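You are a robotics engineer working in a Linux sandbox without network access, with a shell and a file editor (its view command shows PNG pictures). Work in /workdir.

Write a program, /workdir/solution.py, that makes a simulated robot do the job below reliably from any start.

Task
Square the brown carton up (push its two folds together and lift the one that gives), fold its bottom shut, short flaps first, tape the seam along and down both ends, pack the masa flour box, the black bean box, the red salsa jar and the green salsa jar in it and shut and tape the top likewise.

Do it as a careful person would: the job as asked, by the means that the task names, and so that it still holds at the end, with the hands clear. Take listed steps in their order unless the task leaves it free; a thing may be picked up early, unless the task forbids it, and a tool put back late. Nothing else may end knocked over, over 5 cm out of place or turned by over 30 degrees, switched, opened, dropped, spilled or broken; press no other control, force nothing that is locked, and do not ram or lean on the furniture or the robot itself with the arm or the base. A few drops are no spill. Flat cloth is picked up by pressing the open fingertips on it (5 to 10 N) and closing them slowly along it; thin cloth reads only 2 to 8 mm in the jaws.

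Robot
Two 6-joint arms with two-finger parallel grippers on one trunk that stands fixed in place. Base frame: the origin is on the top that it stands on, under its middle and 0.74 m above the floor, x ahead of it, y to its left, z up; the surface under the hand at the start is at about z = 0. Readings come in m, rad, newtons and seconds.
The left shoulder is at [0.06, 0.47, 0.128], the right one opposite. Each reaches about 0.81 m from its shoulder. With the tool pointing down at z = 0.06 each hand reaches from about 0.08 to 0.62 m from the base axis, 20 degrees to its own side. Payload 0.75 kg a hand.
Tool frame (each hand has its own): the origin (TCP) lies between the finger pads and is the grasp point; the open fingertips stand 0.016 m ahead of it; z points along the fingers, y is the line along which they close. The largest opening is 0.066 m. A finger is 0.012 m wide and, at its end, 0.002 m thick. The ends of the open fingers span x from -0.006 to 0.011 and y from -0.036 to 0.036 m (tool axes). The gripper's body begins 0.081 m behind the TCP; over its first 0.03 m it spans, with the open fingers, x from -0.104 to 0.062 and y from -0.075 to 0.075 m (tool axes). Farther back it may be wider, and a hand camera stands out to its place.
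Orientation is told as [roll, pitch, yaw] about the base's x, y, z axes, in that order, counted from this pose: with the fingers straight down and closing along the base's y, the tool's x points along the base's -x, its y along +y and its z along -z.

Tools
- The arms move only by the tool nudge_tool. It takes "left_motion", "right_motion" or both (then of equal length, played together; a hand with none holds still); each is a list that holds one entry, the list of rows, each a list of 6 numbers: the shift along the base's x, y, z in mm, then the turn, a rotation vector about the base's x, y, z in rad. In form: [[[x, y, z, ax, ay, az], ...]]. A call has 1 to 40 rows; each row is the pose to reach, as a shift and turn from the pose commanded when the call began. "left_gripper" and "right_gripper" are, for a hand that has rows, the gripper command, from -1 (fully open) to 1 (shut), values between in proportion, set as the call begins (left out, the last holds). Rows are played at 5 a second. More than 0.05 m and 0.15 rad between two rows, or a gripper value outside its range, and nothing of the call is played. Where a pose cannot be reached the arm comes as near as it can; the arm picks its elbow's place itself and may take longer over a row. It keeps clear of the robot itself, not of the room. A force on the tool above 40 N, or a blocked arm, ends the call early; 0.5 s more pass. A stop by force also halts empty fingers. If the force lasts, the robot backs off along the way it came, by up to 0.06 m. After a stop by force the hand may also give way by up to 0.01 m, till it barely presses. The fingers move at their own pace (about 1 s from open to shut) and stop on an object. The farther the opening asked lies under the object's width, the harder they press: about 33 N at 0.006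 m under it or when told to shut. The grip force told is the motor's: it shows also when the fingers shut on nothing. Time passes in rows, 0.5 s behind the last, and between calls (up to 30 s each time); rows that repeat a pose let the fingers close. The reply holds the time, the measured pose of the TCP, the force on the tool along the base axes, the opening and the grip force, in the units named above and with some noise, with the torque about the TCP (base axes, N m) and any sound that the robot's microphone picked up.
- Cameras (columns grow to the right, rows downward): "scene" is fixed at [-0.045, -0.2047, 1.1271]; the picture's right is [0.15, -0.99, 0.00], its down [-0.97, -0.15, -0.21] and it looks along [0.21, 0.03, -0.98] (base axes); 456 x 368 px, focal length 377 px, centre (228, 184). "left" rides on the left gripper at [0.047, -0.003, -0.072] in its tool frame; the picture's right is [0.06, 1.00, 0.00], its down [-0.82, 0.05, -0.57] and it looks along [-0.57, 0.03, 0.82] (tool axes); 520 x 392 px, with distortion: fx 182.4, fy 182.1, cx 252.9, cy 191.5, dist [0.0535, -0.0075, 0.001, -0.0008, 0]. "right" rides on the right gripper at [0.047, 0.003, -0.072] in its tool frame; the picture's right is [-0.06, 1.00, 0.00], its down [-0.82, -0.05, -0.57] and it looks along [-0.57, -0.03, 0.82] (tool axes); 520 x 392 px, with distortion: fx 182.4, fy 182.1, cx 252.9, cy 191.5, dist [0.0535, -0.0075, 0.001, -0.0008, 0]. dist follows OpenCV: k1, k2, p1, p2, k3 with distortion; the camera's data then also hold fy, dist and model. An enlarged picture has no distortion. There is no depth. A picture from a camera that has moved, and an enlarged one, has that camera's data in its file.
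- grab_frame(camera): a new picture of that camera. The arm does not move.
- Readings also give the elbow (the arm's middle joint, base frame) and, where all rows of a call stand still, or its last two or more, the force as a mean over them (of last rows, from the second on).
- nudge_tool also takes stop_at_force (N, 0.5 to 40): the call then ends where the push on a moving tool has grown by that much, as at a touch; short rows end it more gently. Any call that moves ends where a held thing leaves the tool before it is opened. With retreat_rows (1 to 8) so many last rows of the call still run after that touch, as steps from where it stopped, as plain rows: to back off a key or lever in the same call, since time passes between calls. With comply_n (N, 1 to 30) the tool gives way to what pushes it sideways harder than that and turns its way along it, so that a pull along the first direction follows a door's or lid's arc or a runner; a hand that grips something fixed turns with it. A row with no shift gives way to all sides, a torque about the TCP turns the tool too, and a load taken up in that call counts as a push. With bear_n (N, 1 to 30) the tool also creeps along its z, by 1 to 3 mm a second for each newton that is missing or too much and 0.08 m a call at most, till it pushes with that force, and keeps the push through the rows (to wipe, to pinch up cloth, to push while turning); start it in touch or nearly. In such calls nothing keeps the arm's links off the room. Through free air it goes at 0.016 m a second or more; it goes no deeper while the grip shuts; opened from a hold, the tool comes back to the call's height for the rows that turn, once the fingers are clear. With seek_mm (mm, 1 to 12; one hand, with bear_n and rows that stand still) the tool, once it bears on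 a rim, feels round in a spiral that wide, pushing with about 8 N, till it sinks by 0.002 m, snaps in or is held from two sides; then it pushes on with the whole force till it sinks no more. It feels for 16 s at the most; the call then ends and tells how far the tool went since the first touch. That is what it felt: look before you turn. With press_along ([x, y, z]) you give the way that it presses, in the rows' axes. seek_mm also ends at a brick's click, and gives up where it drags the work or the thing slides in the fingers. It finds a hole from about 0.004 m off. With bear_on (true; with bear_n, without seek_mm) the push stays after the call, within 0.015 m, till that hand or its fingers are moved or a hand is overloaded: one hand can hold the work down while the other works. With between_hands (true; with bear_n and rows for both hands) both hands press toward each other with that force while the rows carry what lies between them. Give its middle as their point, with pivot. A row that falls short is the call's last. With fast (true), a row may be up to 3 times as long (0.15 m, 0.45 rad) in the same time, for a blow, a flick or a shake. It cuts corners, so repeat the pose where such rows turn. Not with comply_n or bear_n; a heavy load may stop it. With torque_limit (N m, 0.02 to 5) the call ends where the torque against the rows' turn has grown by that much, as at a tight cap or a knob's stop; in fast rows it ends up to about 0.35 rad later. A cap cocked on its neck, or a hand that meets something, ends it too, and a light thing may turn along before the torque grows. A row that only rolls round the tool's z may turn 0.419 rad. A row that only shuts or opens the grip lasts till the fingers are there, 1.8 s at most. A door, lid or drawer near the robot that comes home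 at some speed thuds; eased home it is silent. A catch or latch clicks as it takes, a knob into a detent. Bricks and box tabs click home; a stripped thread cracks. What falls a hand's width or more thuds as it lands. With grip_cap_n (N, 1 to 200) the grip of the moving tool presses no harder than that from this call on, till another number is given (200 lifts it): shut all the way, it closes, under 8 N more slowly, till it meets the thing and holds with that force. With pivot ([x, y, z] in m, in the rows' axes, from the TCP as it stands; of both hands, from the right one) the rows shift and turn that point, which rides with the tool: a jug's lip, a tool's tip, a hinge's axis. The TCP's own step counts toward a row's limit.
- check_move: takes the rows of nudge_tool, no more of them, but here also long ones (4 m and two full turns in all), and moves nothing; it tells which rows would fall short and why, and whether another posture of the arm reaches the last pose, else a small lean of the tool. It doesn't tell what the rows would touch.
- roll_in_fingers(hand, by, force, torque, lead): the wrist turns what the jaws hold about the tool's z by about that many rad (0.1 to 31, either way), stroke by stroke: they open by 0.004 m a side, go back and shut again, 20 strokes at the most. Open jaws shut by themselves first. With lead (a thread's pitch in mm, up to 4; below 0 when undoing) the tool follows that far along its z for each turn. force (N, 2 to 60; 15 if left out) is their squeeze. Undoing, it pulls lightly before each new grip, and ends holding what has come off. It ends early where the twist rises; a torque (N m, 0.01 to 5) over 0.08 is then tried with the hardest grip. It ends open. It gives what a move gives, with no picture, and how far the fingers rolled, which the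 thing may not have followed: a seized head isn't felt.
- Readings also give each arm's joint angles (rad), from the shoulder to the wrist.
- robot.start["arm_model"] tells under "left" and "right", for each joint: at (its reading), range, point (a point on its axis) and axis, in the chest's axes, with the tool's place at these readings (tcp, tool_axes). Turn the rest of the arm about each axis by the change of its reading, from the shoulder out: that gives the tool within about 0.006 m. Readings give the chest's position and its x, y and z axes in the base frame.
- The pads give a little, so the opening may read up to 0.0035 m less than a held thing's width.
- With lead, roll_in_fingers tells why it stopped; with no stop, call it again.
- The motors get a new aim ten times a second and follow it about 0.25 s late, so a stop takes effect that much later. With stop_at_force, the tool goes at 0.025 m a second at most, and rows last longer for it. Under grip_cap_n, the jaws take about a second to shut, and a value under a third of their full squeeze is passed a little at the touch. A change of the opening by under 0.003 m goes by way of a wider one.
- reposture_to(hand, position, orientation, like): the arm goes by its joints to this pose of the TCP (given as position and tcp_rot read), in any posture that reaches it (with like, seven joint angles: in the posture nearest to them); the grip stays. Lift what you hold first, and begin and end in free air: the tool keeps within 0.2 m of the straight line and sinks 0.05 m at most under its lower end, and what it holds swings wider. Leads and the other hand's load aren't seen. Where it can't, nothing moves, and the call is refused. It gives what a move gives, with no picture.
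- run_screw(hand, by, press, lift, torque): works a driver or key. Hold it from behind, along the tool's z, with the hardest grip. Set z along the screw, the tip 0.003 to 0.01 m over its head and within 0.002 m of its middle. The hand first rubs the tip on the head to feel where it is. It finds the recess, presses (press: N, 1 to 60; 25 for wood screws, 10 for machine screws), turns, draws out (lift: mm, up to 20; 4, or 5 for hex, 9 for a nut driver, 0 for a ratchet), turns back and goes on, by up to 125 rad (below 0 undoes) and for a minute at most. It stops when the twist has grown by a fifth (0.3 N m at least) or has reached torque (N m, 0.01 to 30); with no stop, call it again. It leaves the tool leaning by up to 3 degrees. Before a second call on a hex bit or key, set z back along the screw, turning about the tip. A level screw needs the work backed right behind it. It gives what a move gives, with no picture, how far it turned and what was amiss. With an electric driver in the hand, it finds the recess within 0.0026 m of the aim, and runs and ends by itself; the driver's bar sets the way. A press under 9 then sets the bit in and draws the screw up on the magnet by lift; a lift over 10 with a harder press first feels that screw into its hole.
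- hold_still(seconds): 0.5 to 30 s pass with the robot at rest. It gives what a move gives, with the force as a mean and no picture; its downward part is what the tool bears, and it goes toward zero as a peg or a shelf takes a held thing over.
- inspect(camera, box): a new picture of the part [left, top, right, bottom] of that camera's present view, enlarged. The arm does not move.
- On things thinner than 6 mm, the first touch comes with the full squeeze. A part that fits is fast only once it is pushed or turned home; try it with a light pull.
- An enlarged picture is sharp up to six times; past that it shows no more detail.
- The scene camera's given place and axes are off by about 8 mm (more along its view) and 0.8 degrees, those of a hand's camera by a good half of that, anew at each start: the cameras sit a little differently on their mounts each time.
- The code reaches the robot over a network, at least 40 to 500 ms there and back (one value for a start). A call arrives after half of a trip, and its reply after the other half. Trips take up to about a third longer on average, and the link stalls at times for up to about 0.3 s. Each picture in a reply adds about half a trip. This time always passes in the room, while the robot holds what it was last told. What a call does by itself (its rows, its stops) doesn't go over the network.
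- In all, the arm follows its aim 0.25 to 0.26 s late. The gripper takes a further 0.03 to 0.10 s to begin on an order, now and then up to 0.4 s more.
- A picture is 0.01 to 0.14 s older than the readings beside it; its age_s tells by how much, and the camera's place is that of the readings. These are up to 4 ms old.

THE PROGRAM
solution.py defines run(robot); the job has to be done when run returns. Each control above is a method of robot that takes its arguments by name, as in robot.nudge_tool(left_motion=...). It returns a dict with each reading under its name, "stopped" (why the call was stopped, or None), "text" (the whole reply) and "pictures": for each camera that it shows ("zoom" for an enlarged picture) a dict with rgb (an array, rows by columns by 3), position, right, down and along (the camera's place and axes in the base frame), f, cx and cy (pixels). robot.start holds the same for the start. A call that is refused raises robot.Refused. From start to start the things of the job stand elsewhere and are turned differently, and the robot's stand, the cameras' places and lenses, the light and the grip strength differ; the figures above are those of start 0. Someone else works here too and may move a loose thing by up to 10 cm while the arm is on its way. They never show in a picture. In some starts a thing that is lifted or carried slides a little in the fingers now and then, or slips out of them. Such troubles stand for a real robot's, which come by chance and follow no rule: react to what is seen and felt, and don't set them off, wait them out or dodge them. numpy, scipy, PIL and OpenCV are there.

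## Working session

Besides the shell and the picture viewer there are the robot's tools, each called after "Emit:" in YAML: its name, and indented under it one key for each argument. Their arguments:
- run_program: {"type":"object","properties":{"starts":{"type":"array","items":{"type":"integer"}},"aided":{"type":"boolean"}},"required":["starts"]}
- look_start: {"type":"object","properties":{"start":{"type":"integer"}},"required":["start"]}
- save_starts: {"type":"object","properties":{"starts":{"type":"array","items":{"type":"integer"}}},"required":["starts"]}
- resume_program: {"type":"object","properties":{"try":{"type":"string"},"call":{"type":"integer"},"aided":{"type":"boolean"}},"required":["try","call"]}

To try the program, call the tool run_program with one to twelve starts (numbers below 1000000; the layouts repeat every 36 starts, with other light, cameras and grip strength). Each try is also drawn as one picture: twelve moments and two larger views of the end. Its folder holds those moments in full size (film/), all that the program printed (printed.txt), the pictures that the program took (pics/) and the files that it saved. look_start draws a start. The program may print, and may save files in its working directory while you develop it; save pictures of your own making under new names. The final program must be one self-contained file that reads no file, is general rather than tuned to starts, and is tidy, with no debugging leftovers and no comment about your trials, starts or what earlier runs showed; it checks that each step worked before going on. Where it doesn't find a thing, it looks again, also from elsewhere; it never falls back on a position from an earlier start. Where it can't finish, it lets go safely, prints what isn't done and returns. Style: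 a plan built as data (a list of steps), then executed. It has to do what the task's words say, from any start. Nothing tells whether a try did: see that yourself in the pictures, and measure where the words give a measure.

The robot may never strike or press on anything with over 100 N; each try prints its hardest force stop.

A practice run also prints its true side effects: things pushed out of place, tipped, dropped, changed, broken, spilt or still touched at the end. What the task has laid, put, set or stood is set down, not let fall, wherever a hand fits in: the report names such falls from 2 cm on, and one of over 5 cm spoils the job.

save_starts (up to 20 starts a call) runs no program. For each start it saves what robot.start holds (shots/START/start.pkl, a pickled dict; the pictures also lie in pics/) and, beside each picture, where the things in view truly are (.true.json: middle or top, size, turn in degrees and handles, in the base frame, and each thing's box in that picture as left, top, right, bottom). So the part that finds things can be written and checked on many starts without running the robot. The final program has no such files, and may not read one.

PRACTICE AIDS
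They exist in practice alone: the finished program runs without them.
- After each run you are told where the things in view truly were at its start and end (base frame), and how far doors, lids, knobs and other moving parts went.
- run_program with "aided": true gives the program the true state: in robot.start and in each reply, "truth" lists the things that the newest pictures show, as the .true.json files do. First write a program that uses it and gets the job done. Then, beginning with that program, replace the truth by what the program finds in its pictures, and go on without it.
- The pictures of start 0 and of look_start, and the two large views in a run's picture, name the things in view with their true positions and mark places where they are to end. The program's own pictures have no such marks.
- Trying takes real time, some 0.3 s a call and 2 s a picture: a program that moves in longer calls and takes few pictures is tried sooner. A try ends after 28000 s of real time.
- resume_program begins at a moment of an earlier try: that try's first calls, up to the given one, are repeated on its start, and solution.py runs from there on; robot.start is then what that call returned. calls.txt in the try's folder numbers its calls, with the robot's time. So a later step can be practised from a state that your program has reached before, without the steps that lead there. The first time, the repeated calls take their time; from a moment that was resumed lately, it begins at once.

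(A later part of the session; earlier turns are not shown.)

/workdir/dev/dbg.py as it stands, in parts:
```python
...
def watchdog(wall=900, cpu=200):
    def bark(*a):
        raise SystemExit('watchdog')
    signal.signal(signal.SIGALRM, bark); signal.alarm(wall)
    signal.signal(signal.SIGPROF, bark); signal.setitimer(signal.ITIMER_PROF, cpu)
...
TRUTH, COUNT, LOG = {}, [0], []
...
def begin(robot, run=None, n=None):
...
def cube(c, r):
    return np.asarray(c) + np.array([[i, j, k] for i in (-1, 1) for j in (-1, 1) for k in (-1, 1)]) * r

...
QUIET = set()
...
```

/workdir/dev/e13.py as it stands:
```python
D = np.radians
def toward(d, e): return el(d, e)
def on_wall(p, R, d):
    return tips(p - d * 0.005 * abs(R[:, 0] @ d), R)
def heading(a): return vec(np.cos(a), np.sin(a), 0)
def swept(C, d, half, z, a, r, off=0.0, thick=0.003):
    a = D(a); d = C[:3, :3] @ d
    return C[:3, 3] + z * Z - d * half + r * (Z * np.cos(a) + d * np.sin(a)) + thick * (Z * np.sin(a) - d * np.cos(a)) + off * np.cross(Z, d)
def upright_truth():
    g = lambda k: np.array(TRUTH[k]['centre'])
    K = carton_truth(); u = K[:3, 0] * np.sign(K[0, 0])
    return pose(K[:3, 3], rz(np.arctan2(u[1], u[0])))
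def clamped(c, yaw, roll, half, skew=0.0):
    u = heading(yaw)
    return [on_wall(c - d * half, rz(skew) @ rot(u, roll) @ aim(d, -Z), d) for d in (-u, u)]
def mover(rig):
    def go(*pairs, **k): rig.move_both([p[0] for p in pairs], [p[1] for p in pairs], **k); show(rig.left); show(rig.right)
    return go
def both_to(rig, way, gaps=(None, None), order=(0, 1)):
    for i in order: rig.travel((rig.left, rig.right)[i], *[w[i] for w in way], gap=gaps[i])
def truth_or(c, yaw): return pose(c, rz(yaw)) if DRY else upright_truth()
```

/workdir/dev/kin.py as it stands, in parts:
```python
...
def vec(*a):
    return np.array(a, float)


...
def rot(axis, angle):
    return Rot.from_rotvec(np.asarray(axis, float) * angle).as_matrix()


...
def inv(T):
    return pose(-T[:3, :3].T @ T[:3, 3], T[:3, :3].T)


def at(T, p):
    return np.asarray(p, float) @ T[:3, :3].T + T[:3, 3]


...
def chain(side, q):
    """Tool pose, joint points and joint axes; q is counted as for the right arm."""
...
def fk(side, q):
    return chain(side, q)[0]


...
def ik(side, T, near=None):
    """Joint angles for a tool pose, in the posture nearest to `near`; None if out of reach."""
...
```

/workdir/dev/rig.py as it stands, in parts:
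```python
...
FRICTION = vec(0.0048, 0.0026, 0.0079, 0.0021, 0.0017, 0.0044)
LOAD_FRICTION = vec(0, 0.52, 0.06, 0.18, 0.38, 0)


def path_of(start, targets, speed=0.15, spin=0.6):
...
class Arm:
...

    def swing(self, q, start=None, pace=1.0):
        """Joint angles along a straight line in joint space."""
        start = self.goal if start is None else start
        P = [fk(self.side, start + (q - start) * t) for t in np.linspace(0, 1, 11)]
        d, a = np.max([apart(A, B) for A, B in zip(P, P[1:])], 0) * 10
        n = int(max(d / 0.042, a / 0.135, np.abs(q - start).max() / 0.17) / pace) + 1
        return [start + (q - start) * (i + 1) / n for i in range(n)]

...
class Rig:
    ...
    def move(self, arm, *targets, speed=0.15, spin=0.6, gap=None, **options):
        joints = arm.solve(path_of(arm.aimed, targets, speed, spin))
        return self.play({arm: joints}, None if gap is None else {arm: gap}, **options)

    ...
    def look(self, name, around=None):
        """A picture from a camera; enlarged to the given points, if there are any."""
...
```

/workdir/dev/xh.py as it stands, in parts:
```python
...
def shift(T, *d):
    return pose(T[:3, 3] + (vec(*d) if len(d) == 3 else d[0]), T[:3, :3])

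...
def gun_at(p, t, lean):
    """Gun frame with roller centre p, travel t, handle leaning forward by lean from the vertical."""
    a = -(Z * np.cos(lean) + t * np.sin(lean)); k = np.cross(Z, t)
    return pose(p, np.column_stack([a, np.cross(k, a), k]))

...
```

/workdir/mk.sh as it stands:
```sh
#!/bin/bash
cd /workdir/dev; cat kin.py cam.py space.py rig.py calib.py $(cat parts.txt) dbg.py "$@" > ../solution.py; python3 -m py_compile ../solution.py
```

View /workdir/tmp/m.png

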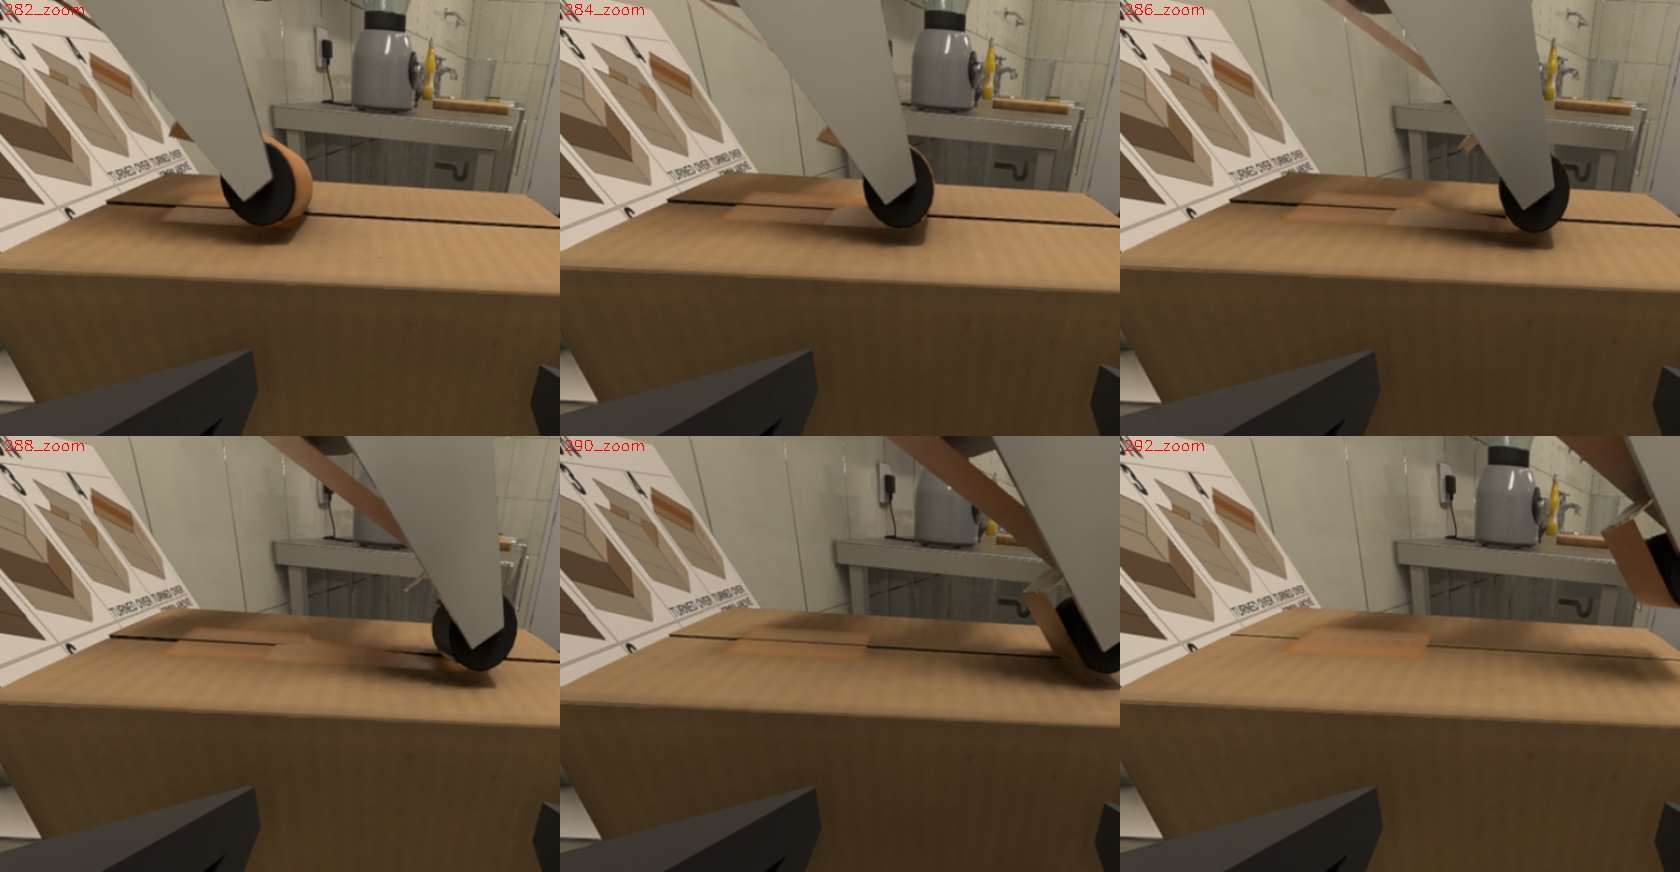

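```bash
cd /workdir/dev; python3 - <<'E'
s=open('rig.py').read()
s=s.replace("LOAD_FRICTION = vec(0, 0.52, 0.06, 0.18, 0.38, 0)\n","LOAD_FRICTION = vec(0, 0.52, 0.06, 0.18, 0.38, 0)\nSTIFFNESS = vec(70, 265, 227, 77, 99, 45)\n")
s=s.replace("    def swing(self, q, start=None, pace=1.0):",'''    def pressing(self, T, force, point=(0, 0, 0.017)):
        """The pose to aim at so that the tool, held up at T, pushes with this force at one of its points."""
        q = ik(self.side, T, self.goal)
        if q is None:
            return T
        _, points, axes = chain(self.side, q)
        return fk(self.side, q + np.cross(axes, at(T, point) - points) @ force / STIFFNESS)

    def swing(self, q, start=None, pace=1.0):''',1)
open('rig.py','w').write(s)
E
cat > e22.py <<'E'
def run(robot):
    watchdog(600)
    rig, (C, H) = begin(robot, 38, 226)
    QUIET.update(['carton', 'red tape gun', 'carton leaflet'])
    L, R = rig.left, rig.right; f, s = C[:3, 0], C[:3, 1]; spot = C[:3, 3]
    R.burden = vec(-0.06, 0, 0, 0.45)
    def g(x, z, lean, F=0, tilt=0):
        G = gun_at(at(C, vec(x, 0.003, z)), -f, D(lean)); G[:3, :3] = rot(-f, D(tilt)) @ G[:3, :3]
        return R.pressing(G @ H, -F * Z, inv(H)[:3, 3])
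    def go(*w, speed=0.04):
        rig.move(R, *[g(*p) for p in w], speed=speed, spin=0.4); G = inv(C) @ R.T @ inv(H); print(COUNT[0], '   roller', G[:3, 3], 'tilt %.1f' % np.degrees(G[2, 2]), R.force)
    def pk(x=0.0): rig.look('left', cube(at(C, vec(x, 0, 0.06)), 0.065))
    rig.swing({L: shift(L.aimed, 0.04 * s - 0.09 * f - 0.025 * Z)})
    go((0.025, 0.066, 0, 6)); pk()
    go((0.0, 0.066, 0, 6)); pk()
    go((0.0, 0.066, 0, 6, 2), (-0.02, 0.066, 0, 6, 2)); pk()
    go((-0.02, 0.066, 0, 6, 4), (-0.04, 0.066, 0, 6, 4)); pk()
    go((-0.04, 0.066, -15, 6, 1), (-0.06, 0.066, -15, 6, 1)); pk()
    go((-0.065, 0.085, 0)); pk()
E
../mk.sh xh.py e13.py e19.py e22.py; ../dry.py
```

```text
 
dry run OK, calls 239
```

Emit:
resume_program:
  try: "038_start0"
  call: 226
  aided: true

```text
start 0: the program ran to its end; ended at 470 s after 13 calls; force stops 0; side effects: kit gun is still touched; picture: runs/042_start0/film.png
truly, at the start (base frame, m): masa flour box middle [0.235, 0.176, 0.038], turned 149.0 degrees; brown carton inside top [0.012, -0.191, 0.079], turned -89.0 degrees; black bean box middle [0.312, -0.132, 0.033], turned 86.0 degrees; red salsa jar middle [0.41, 0.084, 0.036], turned 130.0 degrees; green salsa jar middle [0.223, -0.033, 0.036], turned 179.0 degrees; red tape gun middle [0.328, -0.435, 0.029], turned -87.0 degrees; brown carton back top flap middle [0.147, -0.339, 0.011], turned to 0.0 degrees (shut 90.0, open 0.0); brown carton back wall middle [0.058, -0.34, 0.011], turned to 178.0 degrees (shut 90.0, open 0.0); brown carton front top flap middle [0.145, -0.189, 0.002], turned to 0.0 degrees (shut 90.0, open 0.0); brown carton left top flap middle [0.141, -0.159, 0.008], turned to 0.0 degrees (shut 90.0,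 open 0.0); brown carton back bottom flap middle [-0.031, -0.341, 0.011], turned to 0.0 degrees (shut 90.0, open 0.0); carton leaflet middle [0.603, -0.216, 0.133], turned -76.0 degrees; brown carton left wall middle [0.056, -0.16, 0.008], turned to 2.0 degrees (shut 90.0, open 0.0)
truly, at the end (base frame, m): brown carton middle [0.222, 0.081, 0.127], turned -164.0 degrees; masa flour box middle [0.387, 0.669, 0.038], turned 178.0 degrees; brown carton inside top [0.244, 0.007, 0.171], turned -164.0 degrees; black bean box middle [0.423, 0.371, 0.033], turned -179.0 degrees; red salsa jar middle [0.423, 0.58, 0.036], turned -166.0 degrees; green salsa jar middle [0.437, 0.475, 0.036], turned -109.0 degrees; red tape gun middle [0.231, 0.004, 0.352], turned 111.0 degrees; brown carton front bottom flap middle [0.233, 0.044, 0.177], turned to 89.6 degrees (shut 90.0, open 0.0); brown carton front top flap middle [0.222, 0.081, 0.038], turned to 0.3 degrees (shut 90.0, open 0.0); brown carton right bottom flap middle [0.178, -0.012, 0.173], turned to 89.7 degrees (shut 90.0, open 0.0); brown carton left bottom flap middle [0.309, 0.026, 0.173], turned to 89.7 degrees (shut 90.0, open 0.0); brown carton right wall middle [0.141, -0.023, 0.127], turned to 89.9 degrees (shut 90.0, open 0.0); brown carton back bottom flap middle [0.254, -0.03, 0.178], turned to 89.5 degrees (shut 90.0, open 0.0); brown carton left wall middle [0.346, 0.037, 0.127], turned to 89.9 degrees (shut 90.0, open 0.0); brown carton right top flap middle [0.141, -0.023, 0.042], turned to 0.1 degrees (shut 90.0, open 0.0); brown carton back wall middle [0.265, -0.067, 0.127], turned to 90.1 degrees (shut 90.0, open 0.0)
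truly, parts that move: brown carton back top flap turns from 90 (shut) to 0 (open) degrees: 0 at the start, 0 to 0.6 on the way, 0.6 at the end; brown carton back wall turns from 90 (shut) to 0 (open) degrees: 178 at the start, 90.1 to 178 on the way, 90.1 at the end; brown carton front top flap turns from 90 (shut) to 0 (open) degrees: 0 at the start, 0 to 1 on the way, 0.3 at the end; brown carton left top flap turns from 90 (shut) to 0 (open) degrees: 0 at the start, 0 to 0.2 on the way, 0.2 at the end; brown carton back bottom flap turns from 90 (shut) to 0 (open) degrees: 0 at the start, 0 to 89.6 on the way, 89.5 at the end; brown carton left wall turns from 90 (shut) to 0 (open) degrees: 2 at the start, 2 to 89.9 on the way, 89.9 at the end; brown carton front bottom flap turns from 90 (shut) to 0 (open) degrees: 89.7 at the start, 89.6 to 90 on the way, 89.6 at the end; brown carton left bottom flap turns from 90 (shut) to 0 (open) degrees: 89.7 at the start, 89.7 to 89.7 on the way, 89.7 at the end
228    roller [0.0265 0.0022 0.0693] tilt -0.2 [-6.5 -7.2 -0.5]
230    roller [0.0012 0.0022 0.0691] tilt -0.0 [7.6 7.4 3. ]
232    roller [-0.0196  0.002   0.0695] tilt 2.0 [8.  8.2 3.3]
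234    roller [-0.039   0.0026  0.0695] tilt 3.7 [6.5 7.9 2.6]
236    roller [-0.0593  0.0028  0.0695] tilt 0.8 [7.4 8.3 1.7]
   !! 238 ['heard: snap']
238    roller [-0.0648  0.0031  0.0887] tilt -0.1 [ 6.2  8.7 -1.9]
```

```bash
cd /workdir; ./mont.py last zoom,left 3 560 -6:
```

```text
/workdir/runs/042_start0 6
```

View /workdir/tmp/m.png

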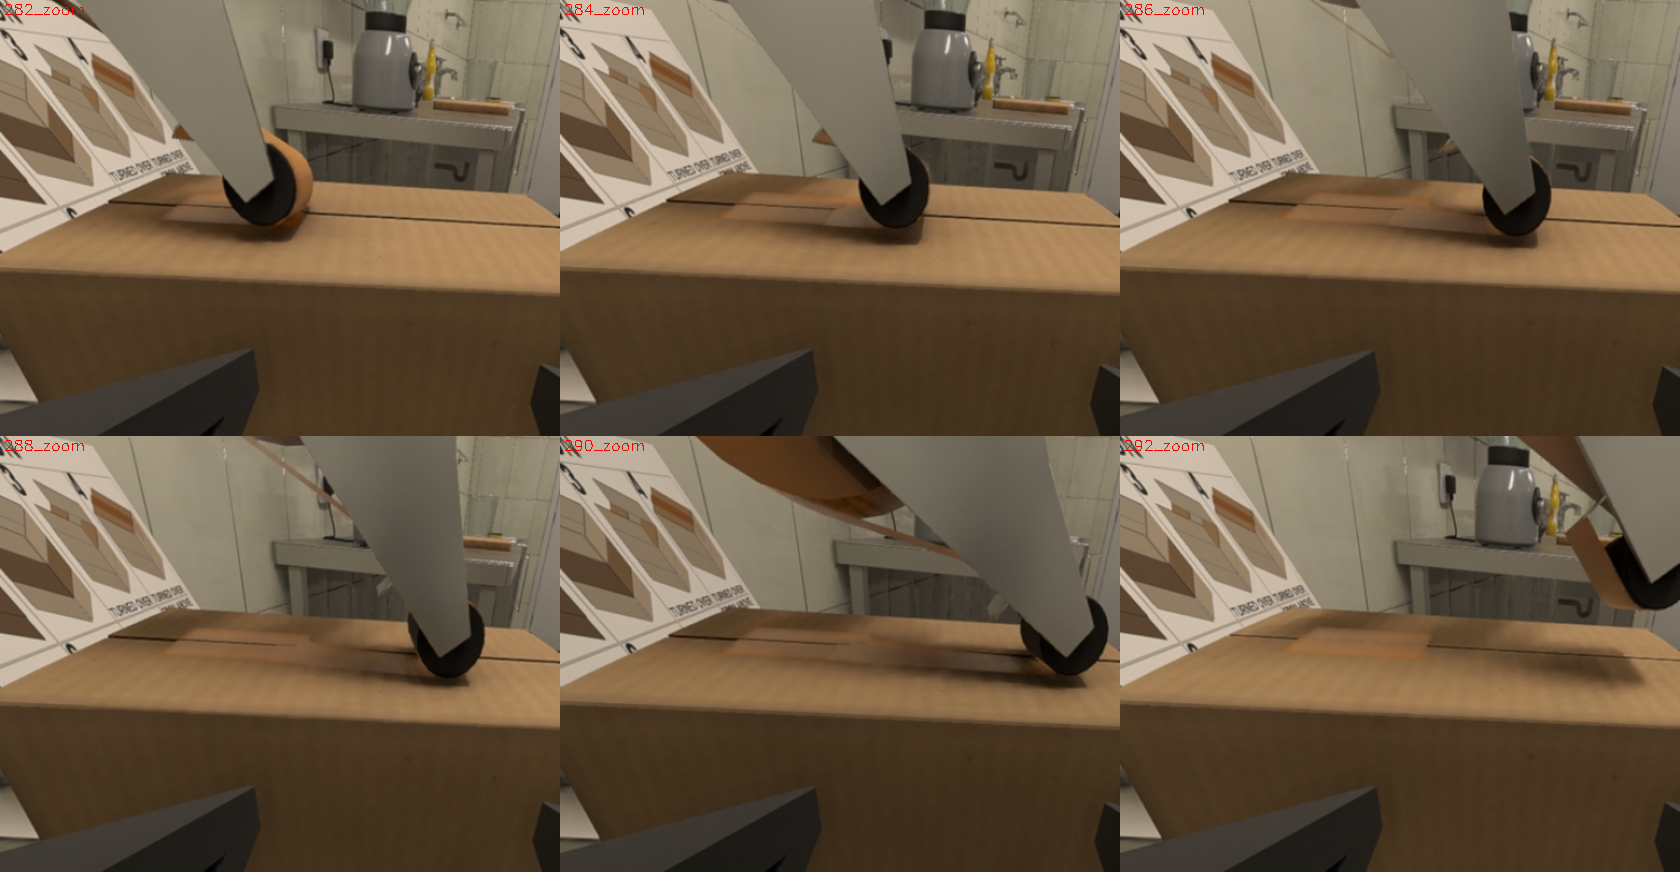

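```bash
cd /workdir; ls runs/040_start0 runs/040_start0/film; python3 -c "
import cv2,glob
im=cv2.imread('runs/040_start0/film.png'); print(im.shape)
cv2.imwrite('tmp/m.png',im[im.shape[0]//2:])"
```

```text
runs/040_start0:
calls.txt
ck219.pkl
film
film.png
log.pkl
pics
printed.txt
solution.py

runs/040_start0/film:
00_424s.png
01_424s.png
02_424s.png
03_447s.png
04_447s.png
05_447s.png
06_447s.png
07_447s.png
08_447s.png
09_465s.png
10_465s.png
11_465s.png
(1000, 1280, 3)
```

View /workdir/tmp/m.png

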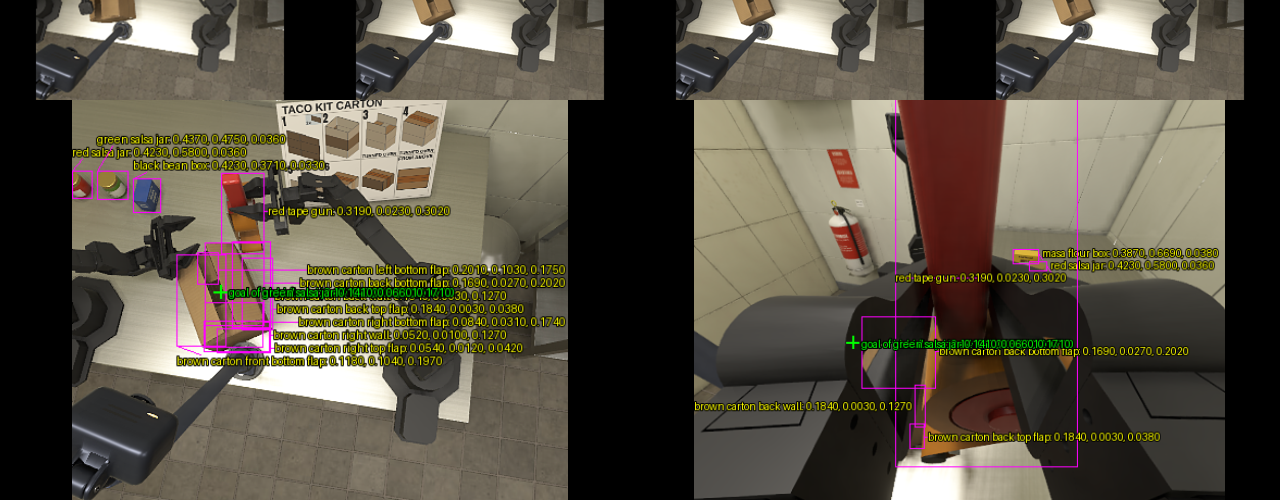

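```bash
cd /workdir; ls; wc -l dev/*.py
```

```text
__pycache__
dev
dry.py
f2.py
fitarm.py
lib.py
mk.sh
mont.py
pics
pr.sh
runs
shots
solution.py
start0
tmp
  125 dev/base.py
  175 dev/calib.py
   38 dev/cam.py
  102 dev/dbg.py
   22 dev/e1.py
   11 dev/e10.py
   36 dev/e11.py
   28 dev/e12.py
   21 dev/e13.py
   51 dev/e14.py
   29 dev/e15.py
   21 dev/e16.py
   28 dev/e17.py
   38 dev/e18.py
   49 dev/e19.py
   28 dev/e2.py
    7 dev/e20.py
   26 dev/e21.py
   19 dev/e22.py
   33 dev/e3.py
   19 dev/e4.py
   22 dev/e5.py
   24 dev/e6.py
   17 dev/e7.py
   22 dev/e8.py
   36 dev/e9.py
   26 dev/e_cal.py
   26 dev/e_cal2.py
  139 dev/kin.py
  269 dev/rig.py
   74 dev/space.py
  102 dev/xh.py
 1663 total
```

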